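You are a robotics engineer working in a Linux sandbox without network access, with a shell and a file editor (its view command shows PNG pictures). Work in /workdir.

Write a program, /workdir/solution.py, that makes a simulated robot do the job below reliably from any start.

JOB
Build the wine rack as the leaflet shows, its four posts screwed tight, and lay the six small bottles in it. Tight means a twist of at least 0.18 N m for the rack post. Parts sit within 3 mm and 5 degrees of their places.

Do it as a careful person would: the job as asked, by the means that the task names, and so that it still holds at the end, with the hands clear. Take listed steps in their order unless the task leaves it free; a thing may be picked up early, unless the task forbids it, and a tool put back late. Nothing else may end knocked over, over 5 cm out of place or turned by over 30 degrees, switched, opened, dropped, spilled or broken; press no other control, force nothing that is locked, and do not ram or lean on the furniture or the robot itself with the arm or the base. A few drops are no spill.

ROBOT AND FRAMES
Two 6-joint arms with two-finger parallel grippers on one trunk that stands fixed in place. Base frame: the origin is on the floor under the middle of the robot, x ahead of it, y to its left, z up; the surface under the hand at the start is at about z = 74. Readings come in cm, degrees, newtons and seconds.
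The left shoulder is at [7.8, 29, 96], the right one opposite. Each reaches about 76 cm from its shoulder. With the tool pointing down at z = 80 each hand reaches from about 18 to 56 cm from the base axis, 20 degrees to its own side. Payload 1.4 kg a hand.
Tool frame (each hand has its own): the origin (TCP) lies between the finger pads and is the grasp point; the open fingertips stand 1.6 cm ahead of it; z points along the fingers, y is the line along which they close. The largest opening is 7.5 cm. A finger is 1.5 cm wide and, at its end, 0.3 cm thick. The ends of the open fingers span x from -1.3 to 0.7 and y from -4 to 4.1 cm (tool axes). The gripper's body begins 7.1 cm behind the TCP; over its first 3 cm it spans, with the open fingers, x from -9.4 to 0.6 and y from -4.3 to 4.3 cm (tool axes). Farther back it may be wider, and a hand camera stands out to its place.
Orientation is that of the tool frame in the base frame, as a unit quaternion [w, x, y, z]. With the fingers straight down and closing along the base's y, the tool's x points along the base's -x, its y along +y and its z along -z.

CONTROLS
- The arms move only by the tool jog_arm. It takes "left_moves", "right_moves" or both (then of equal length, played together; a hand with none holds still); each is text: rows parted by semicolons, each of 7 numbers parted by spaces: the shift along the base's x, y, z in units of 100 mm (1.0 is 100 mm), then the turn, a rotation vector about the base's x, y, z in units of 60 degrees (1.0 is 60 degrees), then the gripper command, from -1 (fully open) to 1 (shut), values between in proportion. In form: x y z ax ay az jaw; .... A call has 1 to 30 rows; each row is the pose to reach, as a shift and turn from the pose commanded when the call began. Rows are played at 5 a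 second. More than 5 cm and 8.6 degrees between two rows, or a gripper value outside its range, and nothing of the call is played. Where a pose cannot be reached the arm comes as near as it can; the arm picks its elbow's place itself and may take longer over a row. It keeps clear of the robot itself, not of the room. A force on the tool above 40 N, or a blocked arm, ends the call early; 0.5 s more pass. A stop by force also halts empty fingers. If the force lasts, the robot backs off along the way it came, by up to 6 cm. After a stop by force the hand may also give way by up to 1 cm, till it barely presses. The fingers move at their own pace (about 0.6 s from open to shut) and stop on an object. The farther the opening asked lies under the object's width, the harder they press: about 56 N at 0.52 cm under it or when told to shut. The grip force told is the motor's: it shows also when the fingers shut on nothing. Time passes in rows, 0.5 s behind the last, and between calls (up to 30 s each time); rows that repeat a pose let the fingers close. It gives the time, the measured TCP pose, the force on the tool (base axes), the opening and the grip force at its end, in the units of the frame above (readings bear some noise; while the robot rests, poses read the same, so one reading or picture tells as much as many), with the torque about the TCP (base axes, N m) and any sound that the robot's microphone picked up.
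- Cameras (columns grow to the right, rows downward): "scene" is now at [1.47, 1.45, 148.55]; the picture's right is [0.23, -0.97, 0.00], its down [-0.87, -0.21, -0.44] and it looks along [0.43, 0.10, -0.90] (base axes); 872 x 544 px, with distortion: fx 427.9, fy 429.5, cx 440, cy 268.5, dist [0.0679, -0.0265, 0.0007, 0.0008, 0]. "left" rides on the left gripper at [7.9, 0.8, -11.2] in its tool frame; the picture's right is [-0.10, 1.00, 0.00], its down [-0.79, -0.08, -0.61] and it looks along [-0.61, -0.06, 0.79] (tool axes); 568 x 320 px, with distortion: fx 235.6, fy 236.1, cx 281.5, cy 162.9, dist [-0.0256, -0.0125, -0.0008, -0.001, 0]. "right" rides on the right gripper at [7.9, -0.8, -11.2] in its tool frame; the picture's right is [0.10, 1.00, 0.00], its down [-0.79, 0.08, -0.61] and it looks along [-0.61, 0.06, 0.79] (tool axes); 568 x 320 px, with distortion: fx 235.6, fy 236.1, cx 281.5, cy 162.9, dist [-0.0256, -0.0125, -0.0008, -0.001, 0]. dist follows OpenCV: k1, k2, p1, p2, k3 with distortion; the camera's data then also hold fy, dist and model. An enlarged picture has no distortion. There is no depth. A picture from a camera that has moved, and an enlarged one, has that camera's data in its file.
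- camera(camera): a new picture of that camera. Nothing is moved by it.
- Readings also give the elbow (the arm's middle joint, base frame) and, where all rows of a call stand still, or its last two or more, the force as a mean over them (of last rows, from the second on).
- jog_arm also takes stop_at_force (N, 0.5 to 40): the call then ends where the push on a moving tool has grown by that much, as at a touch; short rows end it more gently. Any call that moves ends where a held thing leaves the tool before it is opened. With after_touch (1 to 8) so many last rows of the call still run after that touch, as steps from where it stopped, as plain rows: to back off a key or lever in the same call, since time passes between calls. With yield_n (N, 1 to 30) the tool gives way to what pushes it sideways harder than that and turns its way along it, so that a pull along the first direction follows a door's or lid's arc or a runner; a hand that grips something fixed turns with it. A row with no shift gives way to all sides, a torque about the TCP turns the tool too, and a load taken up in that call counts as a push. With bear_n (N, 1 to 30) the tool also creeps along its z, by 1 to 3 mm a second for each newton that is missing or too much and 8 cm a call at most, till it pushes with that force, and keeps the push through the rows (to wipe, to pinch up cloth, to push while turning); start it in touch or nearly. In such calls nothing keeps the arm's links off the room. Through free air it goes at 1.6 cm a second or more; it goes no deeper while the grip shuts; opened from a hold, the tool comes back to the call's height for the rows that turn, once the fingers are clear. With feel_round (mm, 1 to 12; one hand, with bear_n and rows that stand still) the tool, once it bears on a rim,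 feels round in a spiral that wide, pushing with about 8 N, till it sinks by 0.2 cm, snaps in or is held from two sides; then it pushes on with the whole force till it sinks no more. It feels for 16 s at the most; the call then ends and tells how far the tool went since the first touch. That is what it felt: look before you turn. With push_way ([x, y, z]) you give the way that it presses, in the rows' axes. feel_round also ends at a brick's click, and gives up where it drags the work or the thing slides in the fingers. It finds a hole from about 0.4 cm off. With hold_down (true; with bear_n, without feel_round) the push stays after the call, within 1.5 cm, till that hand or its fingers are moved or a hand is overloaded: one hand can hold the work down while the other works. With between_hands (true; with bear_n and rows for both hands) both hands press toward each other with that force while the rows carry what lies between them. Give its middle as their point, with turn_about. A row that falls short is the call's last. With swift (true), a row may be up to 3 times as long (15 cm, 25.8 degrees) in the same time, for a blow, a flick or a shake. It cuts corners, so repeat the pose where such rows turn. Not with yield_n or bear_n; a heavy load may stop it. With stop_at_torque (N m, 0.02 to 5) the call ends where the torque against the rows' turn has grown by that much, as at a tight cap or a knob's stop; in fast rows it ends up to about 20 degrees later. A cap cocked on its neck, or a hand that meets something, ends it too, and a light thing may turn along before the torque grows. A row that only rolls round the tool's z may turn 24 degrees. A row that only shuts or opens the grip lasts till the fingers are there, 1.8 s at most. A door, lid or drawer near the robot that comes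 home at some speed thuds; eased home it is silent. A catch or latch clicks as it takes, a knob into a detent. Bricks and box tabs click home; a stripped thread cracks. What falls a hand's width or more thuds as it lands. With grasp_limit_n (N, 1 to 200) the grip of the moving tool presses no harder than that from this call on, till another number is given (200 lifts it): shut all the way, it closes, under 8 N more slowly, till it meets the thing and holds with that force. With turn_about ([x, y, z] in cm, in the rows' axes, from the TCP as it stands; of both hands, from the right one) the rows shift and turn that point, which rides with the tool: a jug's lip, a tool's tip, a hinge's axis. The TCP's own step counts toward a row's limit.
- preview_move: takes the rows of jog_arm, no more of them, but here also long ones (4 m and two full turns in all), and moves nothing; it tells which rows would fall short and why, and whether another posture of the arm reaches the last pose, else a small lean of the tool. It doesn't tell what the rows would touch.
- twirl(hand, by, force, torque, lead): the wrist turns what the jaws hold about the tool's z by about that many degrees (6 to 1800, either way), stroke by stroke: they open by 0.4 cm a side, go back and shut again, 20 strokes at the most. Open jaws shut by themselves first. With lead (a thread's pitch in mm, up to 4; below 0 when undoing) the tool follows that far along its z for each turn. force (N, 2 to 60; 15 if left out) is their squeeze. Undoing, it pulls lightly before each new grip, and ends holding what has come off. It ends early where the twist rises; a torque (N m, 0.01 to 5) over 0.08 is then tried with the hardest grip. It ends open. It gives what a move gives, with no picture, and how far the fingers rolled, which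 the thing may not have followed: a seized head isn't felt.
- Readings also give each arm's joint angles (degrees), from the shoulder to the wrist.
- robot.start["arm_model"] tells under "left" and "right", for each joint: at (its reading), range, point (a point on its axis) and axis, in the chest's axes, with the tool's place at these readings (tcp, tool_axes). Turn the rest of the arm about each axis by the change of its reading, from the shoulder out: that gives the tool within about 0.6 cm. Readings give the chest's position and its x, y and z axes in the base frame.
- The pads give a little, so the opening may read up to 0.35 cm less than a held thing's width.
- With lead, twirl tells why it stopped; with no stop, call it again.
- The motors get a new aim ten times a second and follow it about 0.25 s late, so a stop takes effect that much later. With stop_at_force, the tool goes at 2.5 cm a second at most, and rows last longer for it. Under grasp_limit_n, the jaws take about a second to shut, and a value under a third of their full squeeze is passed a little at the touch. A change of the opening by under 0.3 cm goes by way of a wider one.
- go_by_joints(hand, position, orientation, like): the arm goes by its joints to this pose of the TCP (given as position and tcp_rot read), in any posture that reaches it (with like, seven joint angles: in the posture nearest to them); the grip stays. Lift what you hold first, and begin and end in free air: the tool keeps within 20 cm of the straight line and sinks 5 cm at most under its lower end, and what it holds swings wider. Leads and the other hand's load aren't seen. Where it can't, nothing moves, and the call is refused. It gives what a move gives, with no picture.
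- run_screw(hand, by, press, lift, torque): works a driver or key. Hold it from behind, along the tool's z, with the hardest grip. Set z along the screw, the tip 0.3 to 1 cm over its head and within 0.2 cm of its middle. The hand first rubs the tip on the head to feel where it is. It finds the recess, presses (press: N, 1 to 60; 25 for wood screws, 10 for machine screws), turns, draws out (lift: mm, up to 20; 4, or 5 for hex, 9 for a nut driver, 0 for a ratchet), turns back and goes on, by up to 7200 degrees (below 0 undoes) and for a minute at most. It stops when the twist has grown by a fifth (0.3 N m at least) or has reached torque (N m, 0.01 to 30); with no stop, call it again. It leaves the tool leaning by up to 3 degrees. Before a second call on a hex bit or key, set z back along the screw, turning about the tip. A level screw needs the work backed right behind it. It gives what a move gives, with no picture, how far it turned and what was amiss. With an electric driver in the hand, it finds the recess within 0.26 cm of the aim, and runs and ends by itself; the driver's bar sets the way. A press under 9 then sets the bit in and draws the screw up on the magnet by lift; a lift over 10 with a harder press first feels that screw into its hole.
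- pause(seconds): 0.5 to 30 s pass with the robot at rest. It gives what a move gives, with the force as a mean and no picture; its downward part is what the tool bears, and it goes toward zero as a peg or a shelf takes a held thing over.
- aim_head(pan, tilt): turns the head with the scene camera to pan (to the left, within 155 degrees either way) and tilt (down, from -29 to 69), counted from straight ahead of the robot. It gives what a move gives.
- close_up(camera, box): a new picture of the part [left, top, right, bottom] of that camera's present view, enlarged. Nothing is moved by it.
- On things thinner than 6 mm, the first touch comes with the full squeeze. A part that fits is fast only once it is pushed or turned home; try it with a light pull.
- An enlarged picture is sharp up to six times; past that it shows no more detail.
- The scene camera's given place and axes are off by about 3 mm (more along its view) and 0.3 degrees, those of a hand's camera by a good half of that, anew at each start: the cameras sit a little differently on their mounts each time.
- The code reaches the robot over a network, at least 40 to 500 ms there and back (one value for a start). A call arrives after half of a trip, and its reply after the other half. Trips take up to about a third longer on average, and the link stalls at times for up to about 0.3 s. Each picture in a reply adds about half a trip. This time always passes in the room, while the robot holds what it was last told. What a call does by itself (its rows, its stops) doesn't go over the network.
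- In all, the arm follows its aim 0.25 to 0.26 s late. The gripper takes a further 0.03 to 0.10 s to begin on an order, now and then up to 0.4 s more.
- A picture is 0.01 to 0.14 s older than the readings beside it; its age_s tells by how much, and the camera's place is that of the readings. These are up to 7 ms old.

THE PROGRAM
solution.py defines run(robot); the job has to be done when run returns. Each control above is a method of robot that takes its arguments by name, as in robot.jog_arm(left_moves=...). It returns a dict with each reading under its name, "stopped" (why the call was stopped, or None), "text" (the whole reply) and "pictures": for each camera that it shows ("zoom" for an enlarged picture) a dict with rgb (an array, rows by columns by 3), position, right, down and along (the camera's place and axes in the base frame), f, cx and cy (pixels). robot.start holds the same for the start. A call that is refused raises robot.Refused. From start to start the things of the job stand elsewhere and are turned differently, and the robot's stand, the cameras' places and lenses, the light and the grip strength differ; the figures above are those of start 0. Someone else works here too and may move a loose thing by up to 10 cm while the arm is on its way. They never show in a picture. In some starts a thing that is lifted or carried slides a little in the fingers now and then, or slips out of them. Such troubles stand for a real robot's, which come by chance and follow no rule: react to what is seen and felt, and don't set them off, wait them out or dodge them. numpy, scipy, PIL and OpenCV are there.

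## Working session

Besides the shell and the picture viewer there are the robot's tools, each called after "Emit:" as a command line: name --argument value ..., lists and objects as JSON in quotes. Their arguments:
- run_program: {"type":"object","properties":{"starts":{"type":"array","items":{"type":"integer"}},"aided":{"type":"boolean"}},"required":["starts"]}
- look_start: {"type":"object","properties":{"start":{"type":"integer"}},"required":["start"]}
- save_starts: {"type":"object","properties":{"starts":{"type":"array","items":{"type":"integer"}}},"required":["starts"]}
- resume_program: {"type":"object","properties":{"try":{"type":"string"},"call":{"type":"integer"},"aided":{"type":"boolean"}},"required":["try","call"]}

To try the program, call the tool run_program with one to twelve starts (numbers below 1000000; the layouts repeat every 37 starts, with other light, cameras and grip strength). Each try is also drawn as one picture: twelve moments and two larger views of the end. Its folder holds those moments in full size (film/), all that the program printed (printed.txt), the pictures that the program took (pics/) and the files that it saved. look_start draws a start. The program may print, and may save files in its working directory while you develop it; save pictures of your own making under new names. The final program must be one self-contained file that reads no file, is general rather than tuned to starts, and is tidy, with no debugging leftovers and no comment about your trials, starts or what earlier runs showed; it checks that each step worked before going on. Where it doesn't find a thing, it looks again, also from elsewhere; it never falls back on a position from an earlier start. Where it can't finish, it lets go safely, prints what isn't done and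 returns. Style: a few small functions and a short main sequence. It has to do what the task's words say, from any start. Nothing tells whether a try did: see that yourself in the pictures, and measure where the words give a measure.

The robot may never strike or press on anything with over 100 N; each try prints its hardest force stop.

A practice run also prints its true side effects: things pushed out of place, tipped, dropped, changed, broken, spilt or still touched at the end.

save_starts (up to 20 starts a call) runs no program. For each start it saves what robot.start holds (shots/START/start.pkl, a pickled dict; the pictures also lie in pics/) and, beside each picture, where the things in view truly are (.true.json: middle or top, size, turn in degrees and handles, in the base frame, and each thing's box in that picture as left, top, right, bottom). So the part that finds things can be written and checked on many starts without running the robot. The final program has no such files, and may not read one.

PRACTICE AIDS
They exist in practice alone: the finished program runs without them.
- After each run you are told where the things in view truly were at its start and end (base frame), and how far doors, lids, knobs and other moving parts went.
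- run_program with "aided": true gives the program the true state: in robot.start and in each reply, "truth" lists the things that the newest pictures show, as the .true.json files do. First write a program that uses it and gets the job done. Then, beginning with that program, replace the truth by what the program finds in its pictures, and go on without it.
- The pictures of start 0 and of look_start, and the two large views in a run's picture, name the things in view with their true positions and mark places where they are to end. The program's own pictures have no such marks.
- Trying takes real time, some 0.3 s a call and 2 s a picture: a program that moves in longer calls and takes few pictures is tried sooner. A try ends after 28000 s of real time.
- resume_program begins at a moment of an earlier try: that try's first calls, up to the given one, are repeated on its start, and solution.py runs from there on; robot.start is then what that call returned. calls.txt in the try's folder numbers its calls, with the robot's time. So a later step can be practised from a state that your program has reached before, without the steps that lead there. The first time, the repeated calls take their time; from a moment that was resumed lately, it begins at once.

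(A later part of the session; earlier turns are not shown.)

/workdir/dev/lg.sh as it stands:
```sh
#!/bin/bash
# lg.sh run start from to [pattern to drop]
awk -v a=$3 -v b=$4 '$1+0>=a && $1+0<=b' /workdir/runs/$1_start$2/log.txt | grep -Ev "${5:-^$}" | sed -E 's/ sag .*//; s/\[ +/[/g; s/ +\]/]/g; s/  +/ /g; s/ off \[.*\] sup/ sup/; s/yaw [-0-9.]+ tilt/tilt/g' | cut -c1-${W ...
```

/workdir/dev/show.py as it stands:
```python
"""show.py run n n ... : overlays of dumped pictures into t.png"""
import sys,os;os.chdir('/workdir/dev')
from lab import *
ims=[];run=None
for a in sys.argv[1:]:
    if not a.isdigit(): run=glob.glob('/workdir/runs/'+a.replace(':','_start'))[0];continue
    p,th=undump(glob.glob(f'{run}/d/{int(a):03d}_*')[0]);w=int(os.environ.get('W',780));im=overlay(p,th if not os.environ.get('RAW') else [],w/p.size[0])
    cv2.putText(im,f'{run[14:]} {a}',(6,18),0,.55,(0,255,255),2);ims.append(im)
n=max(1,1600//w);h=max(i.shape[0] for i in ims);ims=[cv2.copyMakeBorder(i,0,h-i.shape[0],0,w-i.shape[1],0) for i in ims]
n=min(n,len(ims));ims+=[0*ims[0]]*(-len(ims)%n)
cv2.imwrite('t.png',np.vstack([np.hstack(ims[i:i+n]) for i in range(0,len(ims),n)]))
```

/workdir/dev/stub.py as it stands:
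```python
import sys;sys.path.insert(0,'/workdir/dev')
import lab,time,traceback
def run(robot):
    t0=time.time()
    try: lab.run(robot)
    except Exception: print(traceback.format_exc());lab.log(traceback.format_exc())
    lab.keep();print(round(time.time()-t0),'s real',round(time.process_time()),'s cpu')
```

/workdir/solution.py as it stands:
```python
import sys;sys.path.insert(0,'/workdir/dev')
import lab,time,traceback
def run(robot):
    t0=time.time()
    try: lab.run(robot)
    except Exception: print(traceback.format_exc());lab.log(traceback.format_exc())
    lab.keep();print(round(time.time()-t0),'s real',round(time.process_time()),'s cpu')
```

```bash
cd /workdir/dev; ./lg.sh 029 137 769 1012 "move| find|views" | grep -E "PICK|track [0-9]+ post|TROUBLE|WEED|FAILED" | cut -c1-150; echo; ./lg.sh 029 137 1265 1450 "move " | grep -E "PICK|track [0-9]+ post|TROUBLE|WEED|FAILED|find.*post\(" | cut -c1-150; echo; ./lg.sh 029 114 0 3000 | grep -B6 -E "TROUBLE" | grep -E "PICK|track|TROUBLE|WEED|FAILED" | cut -c1-150
```

```text
 769.0 PICK call 395 l post(50,49,75.3) g15 cost 15.5 -> [28.34 46.95 75.3] [] true-model [0.49 0.18 0.] tilt 90
 793.0 track 211 post(50,49,75.2) 1 [0.29 -0.03 -0.15 0.11 -0.18 2.41] 0.75 85
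 799.4 track 214 post(50,49,75.2) 1 [0. 0. 0. 0. 0. 0.] 0.18 82
 799.4 TROUBLE call 405 the post is not where it was
 808.7 WEEDED ['post(58,-37,75.3)']
 938.1 PICK call 449 l post(50,49,75.2) g17 cost 19.8 -> [23.4 -3.84 75.3] [] true-model [-2.29 2.89 0.14] tilt 90
 963.9 track 245 post(50,49,75.2) 1 [0. 0. 0. 0. 0. 0.] 0.24 63
 967.4 track 247 post(50,49,75.2) 1 [0. 0. 0. 0. 0. 0.] 0.30 73
 967.4 TROUBLE call 457 the post is not where it was
 977.6 PICK call 465 l post(50,49,75.2) g14 cost 18.2 -> [24.34 -8.55 75.3] [] true-model [-2.29 2.89 0.14] tilt 90
 998.0 track 253 post(50,49,75.2) 1 [0. 0. 0. 0. 0. 0.] 0.45 89
 1001.2 track 255 post(50,49,75.2) 1 [0. 0. 0. 0. 0. 0.] 0.30 87
 1001.2 TROUBLE call 472 the post is not where it was
 1011.7 PICK call 480 r post(58,-36,75.3) g17 cost 17.4 -> [38.42 -39.39 76.1] [] true-model [0.47 0.2 0.] tilt 90

 1265.7 PICK call 602 l post(50,49,75.2) g15 cost 21.3 -> [24.68 2.47 75.3] [] true-model [-2.29 2.89 0.14] tilt 90
 1296.9 look l 309 FAILED moved [0. 0. 0. 0. 0. 0.] sup 0.24 226
 1296.9 look l 310 FAILED moved [0.02 0.04 -0.04 0.09 0.04 0.] sup 0.24 226
 1296.9 WEEDED ['post(50,49,75.2)']
 1296.9 TROUBLE call 610 something has been moved
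 1398.5 find 330 0.4s ['post(47,51,75.3) 0.85'] lacking []
 1398.5 PICK call 646 l post(47,51,75.3) g22 cost 20.4 -> [54.98 52.38 75.3] [] true-model [0.72 0.2 0.] tilt 90
 1411.7 track 332 post(47,51,75.3) 1 [0.02 -0.03 -0.01 -0.12 0.06 0.48] 0.84 82
 1415.6 track 334 post(47,51,75.3) 1 [0. 0. 0. 0.01 -0.03 0.1] 0.83 81
 1417.8 track 336 post(47,51,75.3) 1 [-0.03 0.03 0.06 -0.18 0.14 -0.3] 0.86 72
 1432.4 track 337 post(46,50,79.4) 1 [0.1 0.09 0.01 0.14 1.53 -0.41] 0.97 35
 1437.3 track 339 post(54,46,78.5) 1 [0.02 0.2 0.23 0.03 -0.57 -0.12] 0.91 34
 1449.4 track 341 post(55,47,75.2) 1 [-0.01 -0.42 -0.03 0.51 -0.43 0.8] 0.84 61
 1449.4 PICK call 676 l post(55,47,75.2) g8 cost 7.5 -> [50.99 44.29 74.] [] true-model [0.5 0.1 0.08] tilt 90

 926.8 track 293 bottle(37,38,83.3) 1 [0.25 -0.13 0. 0.13 -0.1 -0.01] 0.86 80
 926.8 PICK call 606 l post(24,38,75.3) g9 cost 10.7 -> [33.19 8.43 74.8] [] true-model [8.48 -36.23 6.9] tilt 0
 934.4 WEEDED ['post(24,38,75.3)']
 934.4 TROUBLE call 609 something has been moved
 1119.2 track 335 post(48,28,76.1) 1 [0. 0. 0. 0. 0. 0.] 0.48 33
 1122.2 track 337 post(48,28,76.1) 1 [0. 0. 0. 0. 0. 0.] 0.23 88
 1122.2 TROUBLE call 682 the post is not where it was
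 1245.6 track 361 post(52,-32,79.8) 1 [0. 0. 0. 0. 0. 0.] 0.27 88
 1248.5 track 363 post(52,-32,79.8) 1 [0. 0. 0. 0. 0. 0.] 0.40 89
 1248.5 TROUBLE call 725 the post is not where it was
```

```bash
cd /workdir/dev; grep -E " find .*\['cross tie\(|track [0-9]+ cross tie\(1[56],-4|shut" ../runs/029_start112/log.txt | awk '$1>1640' | cut -c1-120 | head -16; n=$(grep -E "track [0-9]+ cross tie\(1[56],-4" ../runs/029_start112/log.txt | head -2 | awk '{print $3}'); W=520 python3 show.py 029:112 $n 412 414 416 424
```

```text
 1688.2  find 418 0.3s ['cross tie(81,-21,74.6) 0.70'] lacking []
 1839.2  find 451 0.5s ['cross tie(80,-23,74.6) 0.68'] lacking []
 1839.2  find 461 0.6s ['cross tie(54,35,74.6) 0.65'] lacking []
 1839.2  find 462 0.6s ['cross tie(53,-29,74.6) 0.62'] lacking []
 1839.2  find 464 0.3s ['cross tie(80,-24,74.6) 0.77'] lacking []
 1839.2  find 466 0.4s ['cross tie(54,0,75.2) 0.62'] lacking []
 1839.2  find 467 0.3s ['cross tie(48,55,74.6) 0.72'] lacking []
 1839.2  find 470 0.3s ['cross tie(16,-42,74.6) 0.61'] lacking []
 1865.2   track 472 cross tie(16,-42,74.6) 1 [0. 0. 0. 0. 0. 0.] 0.00 0
 1868.4   track 474 cross tie(16,-42,74.6) 1 [0. 0. 0. 0. 0. 0.] 0.00 0
 1875.2   track 477 cross tie(16,-42,74.6) 1 [0. 0. 0. 0. 0. 0.] 0.00 0
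 1885.4   shut 4.4
 1908.5   track 483 cross tie(16,-42,74.6) 1 [0. 0. 0. 0. 0. 0.] 0.00 0
 1912.0   track 485 cross tie(16,-42,74.6) 1 [0. 0. 0. 0. 0. 0.] 0.00 0
 1918.7   track 488 cross tie(16,-42,74.6) 1 [0. 0. 0. 0. 0. 0.] 0.00 0
 1928.7   shut 4.37
```

View /workdir/dev/t.png

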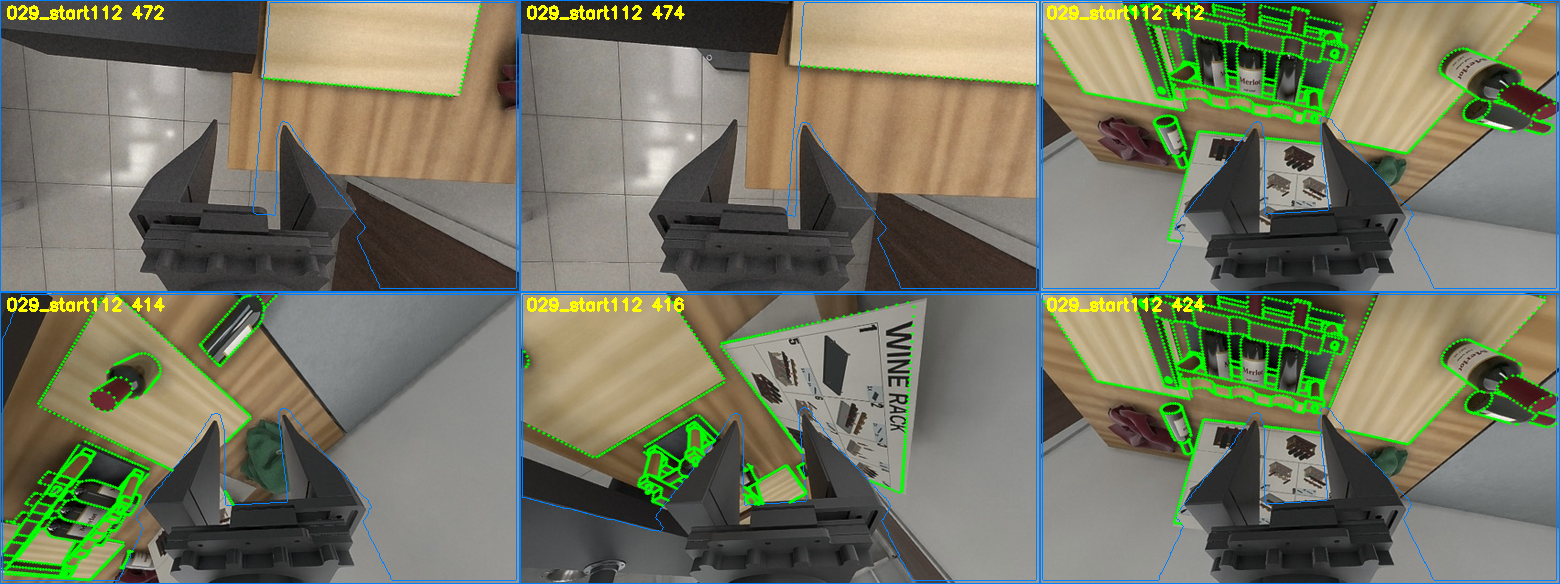

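```bash
cd /workdir; ls; ls dev src; wc src/*; cat dev/build.sh
```

```text
dev
pics
runs
shots
solution.py
src
start0
dev:
__pycache__
bot.sh
build.sh
d
e1.py
e2.py
e3.py
ed.py
ev.py
hooks.py
kin.py
kin0.py
lab.py
lay0.png
lay1.png
lay2.png
layouts.py
lg.sh
limit.txt
log.txt
looks.pkl
m0.png
m1.png
meas.py
o1.txt
o2.txt
pecks.pkl
prev.pkl
show.py
src_022
src_025
src_027
src_029
stub.py
sum.sh
sv.py
t.png
t1.png
t1.py
t10.py
t11.py
t12.py
t13.py
t14.py
t15.py
t16.py
t17.py
t18.py
t19.py
t2.png
t2.py
t20.py
t21.py
t22.py
t23.py
t24.py
t25.py
t26.py
t27.py
t28.py
t29.py
t3.png
t3.py
t30.py
t31.py
t32.py
t33.py
t34.py
t35.py
t36.py
t37.py
t38.py
t39.py
t4.py
t40.py
t41.py
t42.py
t43.py
t5.py
t6.py
t7.py
t8.py
t9.py
vis.py
xl.py

src:
a_geometry.py
b_shapes.py
c_vision.py
d_find.py
e_arm.py
f_cell.py
g_plan.py
h_handle.py
i_base.py
j_job.py
  129   689  4766 src/a_geometry.py
  210  1395 10624 src/b_shapes.py
  215  1502 11487 src/c_vision.py
  163  1146  8189 src/d_find.py
  262  1484 11964 src/e_arm.py
  260  1455 11752 src/f_cell.py
  201  1640 11551 src/g_plan.py
  334  1738 14760 src/h_handle.py
   87   576  4293 src/i_base.py
  132   607  5155 src/j_job.py
 1993 12232 94541 total
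#!/bin/bash
# build.sh final -> self-contained solution.py ; build.sh dev -> logging stub
cd /workdir
if [ "$1" = dev ]; then cp dev/stub.py solution.py; else cat src/[a-z]_*.py > solution.py; fi
wc -l solution.py
```

```bash
cd /workdir; cat src/a_geometry.py src/b_shapes.py
```

```text
"""Builds the wine rack and lays the six bottles in it. Lengths are in cm, angles in degrees."""
import contextlib
import copy
import functools
import itertools
from typing import NamedTuple

import cv2
import numpy as np
from scipy import ndimage
from scipy.spatial.transform import Rotation

inv, norm = np.linalg.inv, np.linalg.norm
RNG = np.random.default_rng(0)
TABLE, TABLE_HALF, TRUNK_TOP, TRUNK_FRONT = 74.0, 60.5, 86.2, 16.5
UP = np.array([0.0, 0.0, 1.0])
TWIST_UNITS = np.array([1, 1, 1, *np.radians([1, 1, 1])])


class Trouble(Exception):
    """A step did not work as planned."""


# ---------------------------------------------------------------- poses (4 x 4, or stacks of them)

def unit(v):
    return v / np.maximum(norm(v, axis=-1, keepdims=True), 1e-12)


def shift(x=0.0, y=0.0, z=0.0):
    p = np.stack(np.broadcast_arrays(x, y, z), -1)
    T = np.tile(np.eye(4), p.shape[:-1] + (1, 1))
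    T[..., :3, 3] = p
    return T


def turn(axis, degrees):
    a = np.radians(degrees)
    i, j = {'x': (1, 2), 'y': (2, 0), 'z': (0, 1)}[axis]
    T = np.tile(np.eye(4), np.shape(a) + (1, 1))
    T[..., i, i] = T[..., j, j] = np.cos(a)
    T[..., j, i], T[..., i, j] = np.sin(a), -np.sin(a)
    return T


def apply(T, P):
    """Any array of points under one pose, or a list of points under each of many poses."""
    if T.ndim == 2:
        return (P.reshape(-1, 3) @ T[:3, :3].T + T[:3, 3]).reshape(P.shape)
    return np.swapaxes((T[..., :3, :].reshape(-1, 4) @ np.c_[P, np.ones(len(P))].T).reshape(*T.shape[:-2], 3, len(P)), -1, -2)


def twist(x, centre):
    """The motion that shifts centre by x[:3] and turns about it by the rotation vector x[3:] (radians)."""
    T = shift(*(centre + x[..., :3]).T)
    T[..., :3, :3] = Rotation.from_rotvec(x[..., 3:]).as_matrix()
    return T @ shift(*-centre)


def between(A, B):
    """The twist about A's origin that takes pose A to pose B."""
    R = B[..., :3, :3] @ np.swapaxes(A[..., :3, :3], -1, -2)
    return np.concatenate([B[..., :3, 3] - A[..., :3, 3], Rotation.from_matrix(R).as_rotvec()], -1)


def apart(A, B):
    d = between(A, B)
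    return norm(d[..., :3], axis=-1), np.degrees(norm(d[..., 3:], axis=-1))


def straight(A, B, step=1.0, angle=3.0):
    """Poses from A (left out) to B."""
    cm, deg = apart(A, B)
    n = int(max(cm / step, deg / angle)) + 1
    return twist(np.outer(np.arange(1, n + 1) / n, between(A, B)), A[:3, 3]) @ A


def heading(v):
    return np.degrees(np.arctan2(v[..., 1], v[..., 0]))


def spread(cm, deg):
    """Covariance of a twist from its standard deviations."""
    return np.diag((np.r_[np.broadcast_to(cm, 3), np.broadcast_to(deg, 3)] * TWIST_UNITS) ** 2)


# ---------------------------------------------------------------- the arms' kinematics

SIDE = {'left': 1, 'right': -1}
# The elbow could straighten farther, but a stretched arm sways and sags.
LOWEST = np.array([-148, -88, 37, -88, 2, -118.0])
HIGHEST = np.array([173, 118, 175, 88, 178, 118.0])
UPPER_ARM, FOREARM, WRIST, TOOL = 26.4, (24.5, 0, 6), 7.4, np.array([4.4, 0, 16.63])


def links(side, q):
    """Frames of shoulder, elbow, forearm's end, wrist and tool."""
    q = np.moveaxis(q, -1, 0)
    shoulder = shift(6, 30 * side, 96) @ turn('z', -side * q[0]) @ shift(2) @ turn('y', q[1])
    elbow = shoulder @ shift(z=UPPER_ARM) @ turn('y', q[2] - 90)
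    knuckle = elbow @ shift(*FOREARM) @ turn('y', q[3])
    wrist = knuckle @ shift(WRIST)
    tool = wrist @ turn('z', side * (q[4] - 90)) @ turn('x', -side * q[5]) @ turn('y', 90) @ shift(*TOOL)
    return shoulder, elbow, knuckle, wrist, tool


def forward(side, q):
    return links(side, q)[-1]


def inverse(side, T):
    """Joint angles for tool poses; toward a pose that is too far the arm is stretched."""
    w = T[..., :3, 3] - T[..., :3, :3] @ TOOL - [6, 30 * side, 96]
    M = turn('z', -heading(w)) @ T @ turn('y', -90)
    pitch = np.arctan2(-M[..., 2, 0], M[..., 0, 0])
    r = np.hypot(w[..., 0], w[..., 1]) - WRIST * np.cos(pitch) - 2
    z = w[..., 2] + WRIST * np.sin(pitch)
    d, fore = np.hypot(r, z), norm(FOREARM)
    bend = np.arccos(np.clip((d * d - UPPER_ARM ** 2 - fore ** 2) / (2 * UPPER_ARM * fore), -1, 1))
    q2 = np.arctan2(r, z) - np.arctan2(fore * np.sin(bend), UPPER_ARM + fore * np.cos(bend))
    q3 = bend + np.arctan2(FOREARM[2], FOREARM[0])
    return np.degrees(np.stack([-side * np.radians(heading(w)), q2, q3, pitch - q2 - q3 + np.pi / 2,
                                side * np.arcsin(np.clip(M[..., 1, 0], -1, 1)) + np.pi / 2,
                                side * np.arctan2(M[..., 1, 2], M[..., 1, 1])], -1))


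def jacobian(side, q):
    """Twist of the tool for one degree of each joint."""
    return between(forward(side, q), forward(side, q + 0.01 * np.eye(6))).T * 100


# ---------------------------------------------------------------- shapes: distance, edges and balls that fill them

def along(corners, step):
    """Points and their directions along a polyline."""
    points, ways = [], []
    corners = np.array(corners, float)
    for a, b in zip(corners[:-1], corners[1:]):
        n = max(1, round(norm(b - a) / step))
        points += [a + (b - a) * (k + 0.5) / n for k in range(n)]
        ways += [unit(b - a)] * n
    return np.array(points), np.array(ways)


def ring(centre, radius, n):
    a = (np.arange(n) + 0.5) * 2 * np.pi / n
    return np.c_[np.cos(a), np.sin(a), 0 * a] * radius + centre, np.c_[-np.sin(a), np.cos(a), 0 * a]


def joined(lines):
    return tuple(map(np.vstack, zip(*lines)))


class Section:
    """Signed distance from a plane outline."""
    CELL, PAD = 0.04, 9

    def __init__(self, outline):
        outline = np.array(outline, float)
        self.low = outline.min(0) - self.PAD
        inside = np.zeros(((outline.max(0) + self.PAD - self.low) / self.CELL).astype(int)[::-1], np.uint8)
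        cv2.fillPoly(inside, [np.round((outline - self.low) / self.CELL).astype(np.int32)], 1)
        self.table = (ndimage.distance_transform_edt(1 - inside) - ndimage.distance_transform_edt(inside) + 0.5).astype(np.float32) * self.CELL

    def __call__(self, a, b):
        i = np.clip(((b - self.low[1]) / self.CELL + 0.5).astype(int), 0, self.table.shape[0] - 1)
        j = np.clip(((a - self.low[0]) / self.CELL + 0.5).astype(int), 0, self.table.shape[1] - 1)
        return self.table[i, j]


class Bar:
    """A bar along x with a hole at each end; top is the outline of its upper side for x >= 0."""

    def __init__(self, top, width, hole):
        top = [(-x, z) for x, z in top[::-1] if x > 0] + list(top)
        outline = np.array([(top[0][0], 0)] + top + [(top[-1][0], 0)], float)
        self.half, self.section = width / 2, Section(outline)
        lines = [along([(x, y, z) for x, z in [*outline, outline[0]]], 0.5) for y in (-self.half, self.half)]
        for a, b, c in zip(np.roll(outline, 1, 0), outline, np.roll(outline, -1, 0)):
            if unit(b - a) @ unit(c - b) < 0.8:
                lines.append(along([(b[0], -self.half, b[1]), (b[0], self.half, b[1])], 0.35))
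        self.lines = joined(lines + [ring((x, 0, z), 0.465, 16) for x in (-hole, hole) for z in (top[0][1], 0)])

    def dist(self, P):
        a, b = self.section(P[..., 0], P[..., 2]), np.abs(P[..., 1]) - self.half
        return np.where((a > 0) & (b > 0), np.hypot(a, b), np.maximum(a, b))

    def edges(self, eye):
        return self.lines


class Lathe:
    """A turned shape about z; side and rims are (radius, height)."""

    def __init__(self, side, rims, step, at=(0, 0, 0)):
        self.at, self.section = np.array(at, float), Section([(-r, z) for r, z in side[::-1]] + side)
        points, ways = along(side, step)
        self.side = np.c_[points, ways][ways[:, 1] > 0.3]
        self.rims = joined([ring((0, 0, z), r, max(10, int(6.3 * r / step))) for r, z in rims])

    def dist(self, P):
        P = P - self.at
        return self.section(np.hypot(P[..., 0], P[..., 1]), P[..., 2])

    def edges(self, eye):
        eye = eye - self.at
        r, z, dr, dz = self.side.T
        c = (r + dr / dz * (eye[2] - z)) / (np.hypot(*eye[:2]) + 1e-9)
        seen = np.abs(c) < 0.97
        r, z, dr, dz = np.tile(self.side[seen].T, 2)
        a = np.arctan2(eye[1], eye[0]) + np.r_[np.arccos(c[seen]), -np.arccos(c[seen])]
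        outline = np.c_[r * np.cos(a), r * np.sin(a), z], np.c_[dr * np.cos(a), dr * np.sin(a), dz]
        P, D = joined([outline, self.rims])
        return P + self.at, D


class Slab:
    """A box with rounded edges that stands on z = 0."""

    def __init__(self, size, radius):
        self.half, self.radius, self.mid = np.array(size) / 2 - radius, radius, UP * size[2] / 2
        x, y, z = self.half
        self.lines = joined([along([(x, y, h), (-x, y, h), (-x, -y, h), (x, -y, h), (x, y, h)], 0.7) for h in (-z, z)])
        self.out = np.sign(self.lines[0]) * np.isclose(np.abs(self.lines[0]), self.half)

    def dist(self, P):
        d = np.abs(P - self.mid) - self.half
        return norm(np.maximum(d, 0), axis=-1) + np.minimum(d.max(-1), 0) - self.radius

    def edges(self, eye):
        P, D = self.lines[0] + self.mid, self.lines[1]
        n = unit(np.cross(D, eye - P))
        n *= np.sign((n * self.out).sum(1))[:, None]
        seen = (n * self.out >= 0).all(1)
        return (P + self.radius * n)[seen], D[seen]


class Kind:
    """What all things of one sort share.

    balls: rows of x, y, z and radius that fill it. paint: for each colour, points that show it.
    rests: the poses in which it may be found on a level surface. count: how many there are."""

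    def __init__(self, name, size, shapes, balls=(), paint=None, rests=(np.eye(4),), count=1):
        self.name, self.size, self.shapes, self.balls = name, np.array(size, float), shapes, np.array(balls, float)
        self.paint, self.rests, self.count = paint, rests, count
        self.round = isinstance(shapes[0], Lathe)
        self.middle = UP * size[2] / 2
        self.ends = grid(0, 0, (0, 0.8 * size[2])) if self.round else grid((1.5 - size[0] / 2, size[0] / 2 - 1.5), 0, 0)
        self.symmetries = turn('z', np.arange(0, 360, 15 if self.round else 180))


def grid(*axes):
    return np.array(list(itertools.product(*map(np.atleast_1d, axes))), float)


def toppled(axis, width, height):
    return shift(z=width / 2) @ turn(axis, -90) @ shift(z=-height / 2)


def rail_kind(name, colour, height, notch):
    radius = np.hypot(notch, 4 - height)
    a = np.linspace(-1, 1, 9) * np.arcsin(notch / radius)
    arc = np.c_[radius * np.sin(a), 4 - radius * np.cos(a)]
    top = [*arc[4:], *(arc + [7.5, 0]), (11.5, height), (11.5, TAB), (15, TAB)]
    balls = np.r_[grid(np.linspace(-14.2, 14.2, 21), 0, 0.9, 1.1), grid(np.linspace(-10.6, 10.6, 15), 0, height - 1, 1.2)]
    return Kind(name, (30, 2, height), [Bar(top, 2, 13.5)], balls, {colour: grid(np.linspace(-12, 12, 9), 0, 1)},
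                (np.eye(4), toppled('x', 2, height)), 2)


SLAB, TAB, POST_BODY, STUD_TOP, BOTTLE_AXIS, BOTTLE_SHIFT = 1.5, 1.6, 7.0, 4.2, 4.0, 9.52
STUDS = grid((-13.5, 13.5), (-5.5, 5.5), 0)
STUD_SHAPE = [(0.38, SLAB), (0.38, 2.7), (0.4, 2.7), (0.4, 3.9), (0.28, STUD_TOP)], [(0.28, STUD_TOP)], 0.3
STUD = Kind('stud', (0.8, 0.8, STUD_TOP), [Lathe(*STUD_SHAPE)], grid(0, 0, 3, 0.4))
BASE = Kind('base', (31, 15.6, STUD_TOP), [Slab((31, 15.6, SLAB), 0.2), *(Lathe(*STUD_SHAPE, at) for at in STUDS)],
            grid(np.linspace(-14.5, 14.5, 17), np.linspace(-6.8, 6.8, 9), 0.75, 1), {'slate': grid((-12, -4, 4, 12), (-5, 0, 5), SLAB)})
BOTTLE_RAIL, NECK_RAIL = rail_kind('bottle rail', 'oak', 2.8, 2.31), rail_kind('neck rail', 'walnut', 3.7, 1.32)
TIE = Kind('cross tie', (14, 2.4, 1.2), [Bar([(7, 1.2)], 2.4, 5.5)], grid(np.linspace(-6.4, 6.4, 11), (-0.6, 0.6), 0.6, 0.7),
           {'walnut': grid((-4, -2, 0, 2, 4), 0, 0.7), 'wood': grid((-6, 0, 6), (-2.3, 2.3), 0.6)}, (np.eye(4), toppled('x', 2.4, 1.2)), 2)
POST = Kind('post', (2.6, 2.6, 10.1), [Lathe([(1.285, 0), (1.285, POST_BODY), (0.39, POST_BODY), (0.39, 9.6), (0.2, 10.1)],
                                             [(1.285, 0), (1.285, POST_BODY), (0.2, 10.1)], 0.4)],
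            np.r_[grid(0, 0, np.linspace(1.1, 6, 5), 1.35), grid(0, 0, (7.8, 8.7, 9.6), 0.5)],
            {'steel': grid(0, 0, (9, 9.3, 9.6)), 'oak': grid(0, 0, (1, 2.5, 4, 5.5))}, (np.eye(4), toppled('y', 2.6, 10.1)), 4)
BOTTLE = Kind('bottle', (5, 5, 18.5), [Lathe([(2.5, 0), (2.5, 10.6), (2.3, 11.5), (1.7, 12.3), (1.22, 13), (1.22, 18.5)],
                                             [(2.5, 0.15), (1.22, 13), (1.22, 18.5)], 0.6)],
              [*grid(0, 0, np.linspace(2.4, 10, 6), 2.55), *grid(0, 0, np.linspace(13, 17.5, 4), 1.3),
               *np.c_[ring(UP * 0.9, 1.6, 8)[0], np.full(8, 0.9)]],
              {'glass': grid(0, 0, (1, 3, 5, 7, 9, 10.5)), 'red': grid(0, 0, (15, 16, 17, 18))}, (np.eye(4), toppled('y', 5, 18.5)), 6)
BOARD = Kind('board', (34, 26, 0.8), [Slab((34, 26, 0.8), 0.15)], paint={'birch': grid((-12, -4, 4, 12), (-10, -3, 3, 10), 0.8)}, count=2)
LEAFLET = Kind('leaflet', (29.7, 42, 0.4), [Slab((29.7, 42, 0.4), 0.05)], grid(np.linspace(-12.5, 12.5, 8), np.linspace(-18, 18, 11), 0, 2.8),
               {'paper': grid((-13.4, -9.4, -4.4), (-19, -12, 0, 19), 0.4), 'oak': grid(-16.1, (-19, -8, 8, 19), 0.4)},
               [turn('y', -a) @ shift(14.85) for a in (62, 69)])
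LOOSE = (BOTTLE, NECK_RAIL, BOTTLE_RAIL, TIE, POST)


class Thing:
    def __init__(self, kind, T):
        self.kind, self.T = kind, T

    @property
    def middle(self):
        return apply(self.T, self.kind.middle)

    @property
    def balls(self):
        return apply(self.T, self.kind.balls[:, :3]), self.kind.balls[:, 3]

    def dist(self, P, horizon=8.0):
        """Signed distance of points from the thing, at most horizon."""
        P = apply(inv(self.T), P)
        box = np.abs(P - self.kind.middle) - self.kind.size / 2
        near = np.maximum(np.maximum(box[..., 0], box[..., 1]), box[..., 2]) < horizon
        d = np.full(near.shape, horizon)
        if near.any():
            d[near] = np.minimum(np.min([shape.dist(P[near]) for shape in self.kind.shapes], 0), horizon)
        return d

    def hides(self, P, eye, depth):
        """Which points it hides: their way to the eye passes through it, at least so deep."""
        P, eye = (apply(inv(self.T), points) for points in (P, eye))
        ways, far = unit(eye - P) + 1e-9, norm(eye - P, axis=1)
        walls = (self.kind.middle + np.multiply.outer([[-0.5], [0.5]], self.kind.size) - P) / ways
        enter, leave = walls.min(0).max(1).clip(0.25), np.minimum(walls.max(0).min(1), far)
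        hidden = enter < leave
        if hidden.any():
            steps = enter[hidden, None] * (leave / enter)[hidden, None] ** np.linspace(0, 1, 20)
            rays = P[hidden, None] + ways[hidden, None] * steps[..., None]
            hidden[hidden] = np.min([shape.dist(rays) for shape in self.kind.shapes], (0, 2)) < -depth
        return hidden

    def edges(self, eye, others=()):
        """Points and directions of the edges that show from eye, in the thing's own frame."""
        P, D = joined([shape.edges(apply(inv(self.T), eye)) for shape in self.kind.shapes])
        W = apply(self.T, P)
        seen = ~self.hides(W, eye, 0.045)
        for other in others:
            if other is not self:
                seen[seen] = ~other.hides(W[seen], eye, 0.02)
        return P[seen], D[seen]
```

```bash
cd /workdir; cat src/c_vision.py
```

```text
# ---------------------------------------------------------------- pictures, and fitting the things' edges to them

DIRECTIONS = 12
# Bounds of brightness, redness and yellowness (logarithms), counted from the table's wood.
COLOURS = {'slate': [((-0.8, -0.2, -0.6), (0.35, 0.0, -0.22))],
           'walnut': [((-1.5, 0.02, -0.4), (0.25, 0.26, 0.12))],
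           'oak': [((-1.1, -0.08, -0.07), (0.7, 0.07, 0.45))],
           'birch': [((0.05, -0.12, -0.25), (0.9, 0.0, 0.12))],
           'wood': [((-1.1, -0.12, -0.25), (0.9, 0.07, 0.45))],
           'red': [((-1.8, 0.22, -0.8), (0.4, 1.5, 0.1))],
           'steel': [((-1.2, -0.2, -0.6), (1.0, 0.0, -0.05))],
           'paper': [((0.0, -0.2, -0.5), (1.2, 0.0, -0.14))],
           'glass': [((-4, -1, -1), (-0.45, 0.02, 0.5)), ((-4, -1, -1), (1.2, 0.04, -0.12))]}


class Picture:
    """An undistorted picture. T is its camera's pose; hidden marks the pixels that show the robot."""

    def __init__(self, rgb, T, f, centre):
        self.rgb, self.T, self.f, self.centre = rgb, T, f, np.array(centre, float)
        self.size = np.array(rgb.shape[1::-1])
        self.lab = cv2.GaussianBlur(cv2.cvtColor(rgb.astype(np.float32) / 255, cv2.COLOR_RGB2Lab), (0, 0), 0.8)
        self.hidden = np.pad(np.zeros(self.size[::-1] - 8, np.uint8), 4, constant_values=1)
        self.masks = {}

    @property
    def eye(self):
        return self.T[:3, 3]

    def pixels(self, P, T=np.eye(4)):
        C = apply(inv(self.T) @ T, P)
        return C[..., :2] / np.maximum(C[..., 2:], 0.05) * self.f + self.centre

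    def places(self, u, z):
        """Where the rays of these pixels reach the height z."""
        rays = np.c_[(u - self.centre) / self.f, np.ones(len(u))] @ self.T[:3, :3].T
        return self.eye + rays * (z - self.eye[2]) / np.minimum(rays[:, 2:], -0.01)

    def cells(self, u):
        column, row = (np.clip(u[..., k] + 0.5, 0, self.size[k] - 1).astype(int) for k in (0, 1))
        return row * self.size[0] + column

    def shows(self, u):
        return self.hidden.take(self.cells(u)) == 0

    def hide_balls(self, centres, radii):
        depth = apply(inv(self.T), centres)[:, 2]
        ahead = depth > radii + 1
        for u, r in zip(self.pixels(centres[ahead]), self.f * radii[ahead] / depth[ahead]):
            cv2.circle(self.hidden, tuple(u.astype(int)), int(r) + 1, 1, -1)

    def hide(self, P):
        hull = cv2.convexHull(np.clip(self.pixels(P), -9999, 9999).astype(np.int32))
        cv2.fillConvexPoly(self.hidden, hull, 1)
        cv2.polylines(self.hidden, [hull], True, 1, 6)

    def hide_trunk(self):
        if self.eye[2] > TRUNK_TOP + 7 or self.eye[0] < TRUNK_FRONT + 1:
            a, b, c = np.array([TRUNK_TOP - self.eye[2], 0, self.eye[0] - TRUNK_FRONT - 0.5]) @ self.T[:3, :3]
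            rows, columns = np.ogrid[:self.size[1], :self.size[0]]
            self.hidden[a * (columns - self.centre[0]) + b * (rows - self.centre[1]) + c * self.f > 0] = 1

    def project(self, T, P, D):
        """Those edge points of a thing at T that show: places, pixels and the edges' normals in the picture."""
        P, D = apply(T, P), D @ T[:3, :3].T
        u = self.pixels(P)
        ok = self.shows(u)
        way = unit(self.pixels(P[ok] + 0.01 * D[ok]) - u[ok])
        return P[ok], u[ok], way[:, ::-1] * [-1, 1]

    def pull(self, P, n):
        """How many pixels each point moves along its normal for a cm in x, y and z."""
        C = apply(inv(self.T), P)
        return np.c_[n, -(n * C[:, :2]).sum(1) / C[:, 2]] * self.f / C[:, 2:] @ self.T[:3, :3].T

    def sample(self, u):
        u = u.astype(np.float32)
        return cv2.remap(self.lab, u[..., 0], u[..., 1], cv2.INTER_LINEAR, borderMode=cv2.BORDER_REPLICATE)

    def nearest_edge(self, u, n, reach):
        """Offset of the likeliest edge along each normal, and its weight (0: none)."""
        k = np.arange(-2 * int(2.5 * reach + 3), 2 * int(2.5 * reach + 3) + 1) / 2
        a, b, c = (self.sample(u[:, None] + n[:, None] * k[:, None] + aside * n[:, None, ::-1] * [1, -1]) for aside in (-1.2, 0, 1.2))
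        mean = (a + b + c) / 3
        slope = norm(mean[:, 4:] - mean[:, :-4], axis=2) / 2 - 0.2 * norm(c - a, axis=2)[:, 2:-2]
        k, before, peak, after = k[3:-3], slope[:, :-2], slope[:, 1:-1], slope[:, 2:]
        merit = np.where((peak > before) & (peak >= after) & (peak > 0.8), np.minimum(peak, 5) * np.exp(-0.5 * (k / reach) ** 2), 0)
        best = np.arange(len(u)), merit.argmax(1)
        found = merit[best] > 0
        bend = np.minimum(before[best] - 2 * peak[best] + after[best], -1e-6)
        return (k[best[1]] + 0.25 * (before[best] - after[best]) / bend) * found, np.minimum(peak[best] / 3, 1) * found

    def edge_map(self):
        """Which pixels lie on edges, and the angle of each pixel's gradient."""
        gx, gy = (cv2.Sobel(self.lab, cv2.CV_32F, *k, scale=1 / 8) for k in ((1, 0), (0, 1)))
        a, b = (gx * gx - gy * gy).sum(2), 2 * (gx * gy).sum(2)
        angle, strength = np.arctan2(b, a) / 2, 100 * np.hypot(a, b) ** 0.5
        edge = cv2.Canny((strength * np.cos(angle)).astype(np.int16), (strength * np.sin(angle)).astype(np.int16), 120, 220, L2gradient=True)
        return edge > 0, np.arctan2(cv2.blur(b, (3, 3)), cv2.blur(a, (3, 3))) / 2

    def distances(self):
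        """For each direction, every pixel's distance (in quarters) from the nearest edge whose normal points that way."""
        edge, way = self.edge_map[0], self.edge_map[1] * (DIRECTIONS / np.pi)
        maps = np.empty((DIRECTIONS, *edge.shape), np.uint8)
        for k in range(DIRECTIONS):
            blank = np.ones(edge.shape, np.uint8)
            blank[edge] = np.abs((way[edge] - k + DIRECTIONS / 2) % DIRECTIONS - DIRECTIONS / 2) > 1.1
            maps[k] = 4 * np.minimum(cv2.distanceTransform(blank, cv2.DIST_L2, 3), 63)
        return maps

    def tones(self):
        tones = np.log(cv2.blur(self.rgb, (3, 3)) + np.float32(6)) @ np.float32([[1 / 3, 1, 0], [1 / 3, -1.42, 1], [1 / 3, 0.42, -1]])
        some = tones[::5, ::5]
        return tones - np.median(some[(some[..., 2] > 0.2) & (np.abs(some[..., 1] - 0.07) < 0.1) & (some[..., 0] > 3.7)], 0)

    def match(self, u, n, width):
        """How well each row of pixels with normals n lies on the picture's edges, from 0 to 1."""
        cells, way = self.cells(u), np.round(heading(n) * (DIRECTIONS / 180)).astype(int) % DIRECTIONS
        worth = 1 / (1 + (np.arange(256) / (4 * width)) ** 2)
        return np.where(self.hidden.take(cells), 0.3, worth.take(self.distances.take(cells + way * self.hidden.size))).mean(-1)

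    def painted(self, colour, u):
        """For each row of pixels, the share that has this colour; a hidden pixel counts half."""
        if colour not in self.masks:
            self.masks[colour] = np.any([cv2.inRange(self.tones, *bounds) for bounds in COLOURS[colour]], 0)
        cells = self.cells(u)
        return np.where(self.hidden.take(cells), 0.5, self.masks[colour].take(cells)).mean(-1)


def mosaic(tiles, low=(15, -88), high=(92, 88), scale=10):
    """Pictures from one place, joined into one that looks straight down and covers this part of the table."""
    def lens(p):
        return np.array([[p.f, 0, p.centre[0]], [0, p.f, p.centre[1]], [0, 0, 1]]) @ p.T[:3, :3].T

    eye, size = tiles[0].eye, (np.subtract(high, low) * scale)[::-1].tolist()
    view = Picture(np.zeros((9, 9, 3), np.uint8), shift(*eye) @ turn('z', -90) @ turn('x', 180), scale * (eye[2] - TABLE), (high - eye[:2])[::-1] * scale)
    total, weights = np.zeros((*size[::-1], 3), np.float32), np.zeros(size[::-1], np.float32)
    for tile in tiles:
        H = lens(view) @ inv(lens(tile))
        weight = cv2.warpPerspective(cv2.distanceTransform(np.pad(np.ones(tile.size[::-1] - 4, np.uint8), 2), cv2.DIST_L2, 3), H, size)
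        total += cv2.warpPerspective(tile.rgb, H, size, flags=cv2.INTER_CUBIC) * weight[..., None]
        weights += weight
    view = Picture(np.uint8(total / np.maximum(weights, 1e-3)[..., None]), view.T, view.f, view.centre)
    view.hidden[weights < 3] = 1
    view.hide_trunk()
    return view


def search(pictures, things, others, centre, cov, tries=2400):
    """The motion of the things, within cov, that best lays their edges on the pictures'."""
    views, scale = [], np.linalg.cholesky(cov).T
    for picture in pictures * bool(things):
        P, _, n = joined([picture.project(t.T, *t.edges(picture.eye, others)) for t in things])
        some = RNG.permutation(len(P))[:180]
        if len(P) >= 10:
            views.append((picture, P[some], n[some]))
    if not views:
        return np.eye(4)
    X = np.vstack([np.zeros(6), RNG.normal(size=(tries, 6))])
    for keep, width in ((40, 10), (40, 7), (20, 5), (20, 3.5), (10, 2.5), (10, 2)):
        motions = twist(X @ scale, centre)
        match = np.average([p.match(p.pixels(P, motions), n, width) for p, P, n in views], 0, [len(P) for _, P, _ in views])
        best = X[np.argsort(0.002 * (X ** 2).sum(1) - match)[:keep]]
        more = tries // 3
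        X = np.vstack([best, best[RNG.integers(keep, size=more)] + RNG.normal(size=(more, 6)) * RNG.uniform(0.2, 1, (more, 1)) * width / 35])
    return twist(best[0] @ scale, centre)


def adjust(pictures, things, others, groups, reaches=(4, 3, 2, 1.5, 1.2, 1.2)):
    """Moves groups (members, centre, cov) of cameras or things so that the things' edges meet the pictures'.

    Gives the groups' twists and their covariance."""
    prior = np.zeros((6 * len(groups),) * 2)
    for k, (_, _, cov) in enumerate(groups):
        prior[6 * k:6 * k + 6, 6 * k:6 * k + 6] = inv(cov)
    total, firmness = np.zeros(len(prior)), prior
    for count, reach in enumerate(reaches):
        if count % 3 == 0:
            edges = [(p, t, t.edges(p.eye, others)) for p in pictures for t in things]
        rows = []
        for p, t, lines in edges:
            P, u, n = p.project(t.T, *lines)
            if len(P):
                g = p.pull(P, n)
                rows.append(np.column_stack([*p.nearest_edge(u, n, reach)] + [
                    ((t in members) - (p in members)) * np.c_[g, np.cross(P - centre, g)] for members, centre, _ in groups]))
        if not rows:
            break
        rows = np.vstack(rows)
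        offset, weight, J, x = rows[:, 0], rows[:, 1], rows[:, 2:], np.zeros(len(prior))
        for width in (0.8, 0.8, 0.4, 0.4, 0.4, 0.4):
            w = weight / (1 + ((offset - J @ x) / (reach * width)) ** 2) ** 2
            firmness = J.T @ (J * w[:, None]) + prior
            x = np.linalg.solve(firmness, J.T @ (w * offset) - prior @ total)
        total += x
        for k, (members, centre, _) in enumerate(groups):
            for member in members:
                member.T = twist(x[6 * k:6 * k + 6], centre) @ member.T
    return total, inv(firmness)


def support(pictures, things, others):
    """The share of the things' edge points that lie on edges of the pictures, and how many of them show."""
    hits = []
    for picture, thing in itertools.product(pictures, things):
        P, u, n = picture.project(thing.T, *thing.edges(picture.eye, others))
        if len(P):
            offset, weight = picture.nearest_edge(u, n, 1.5)
            hits.extend((weight > 0) & (np.abs(offset) < np.maximum(1.2, 0.05 * norm(picture.pull(P, n), axis=1))))
    return np.count_nonzero(hits) / max(1, len(hits)), len(hits)
```

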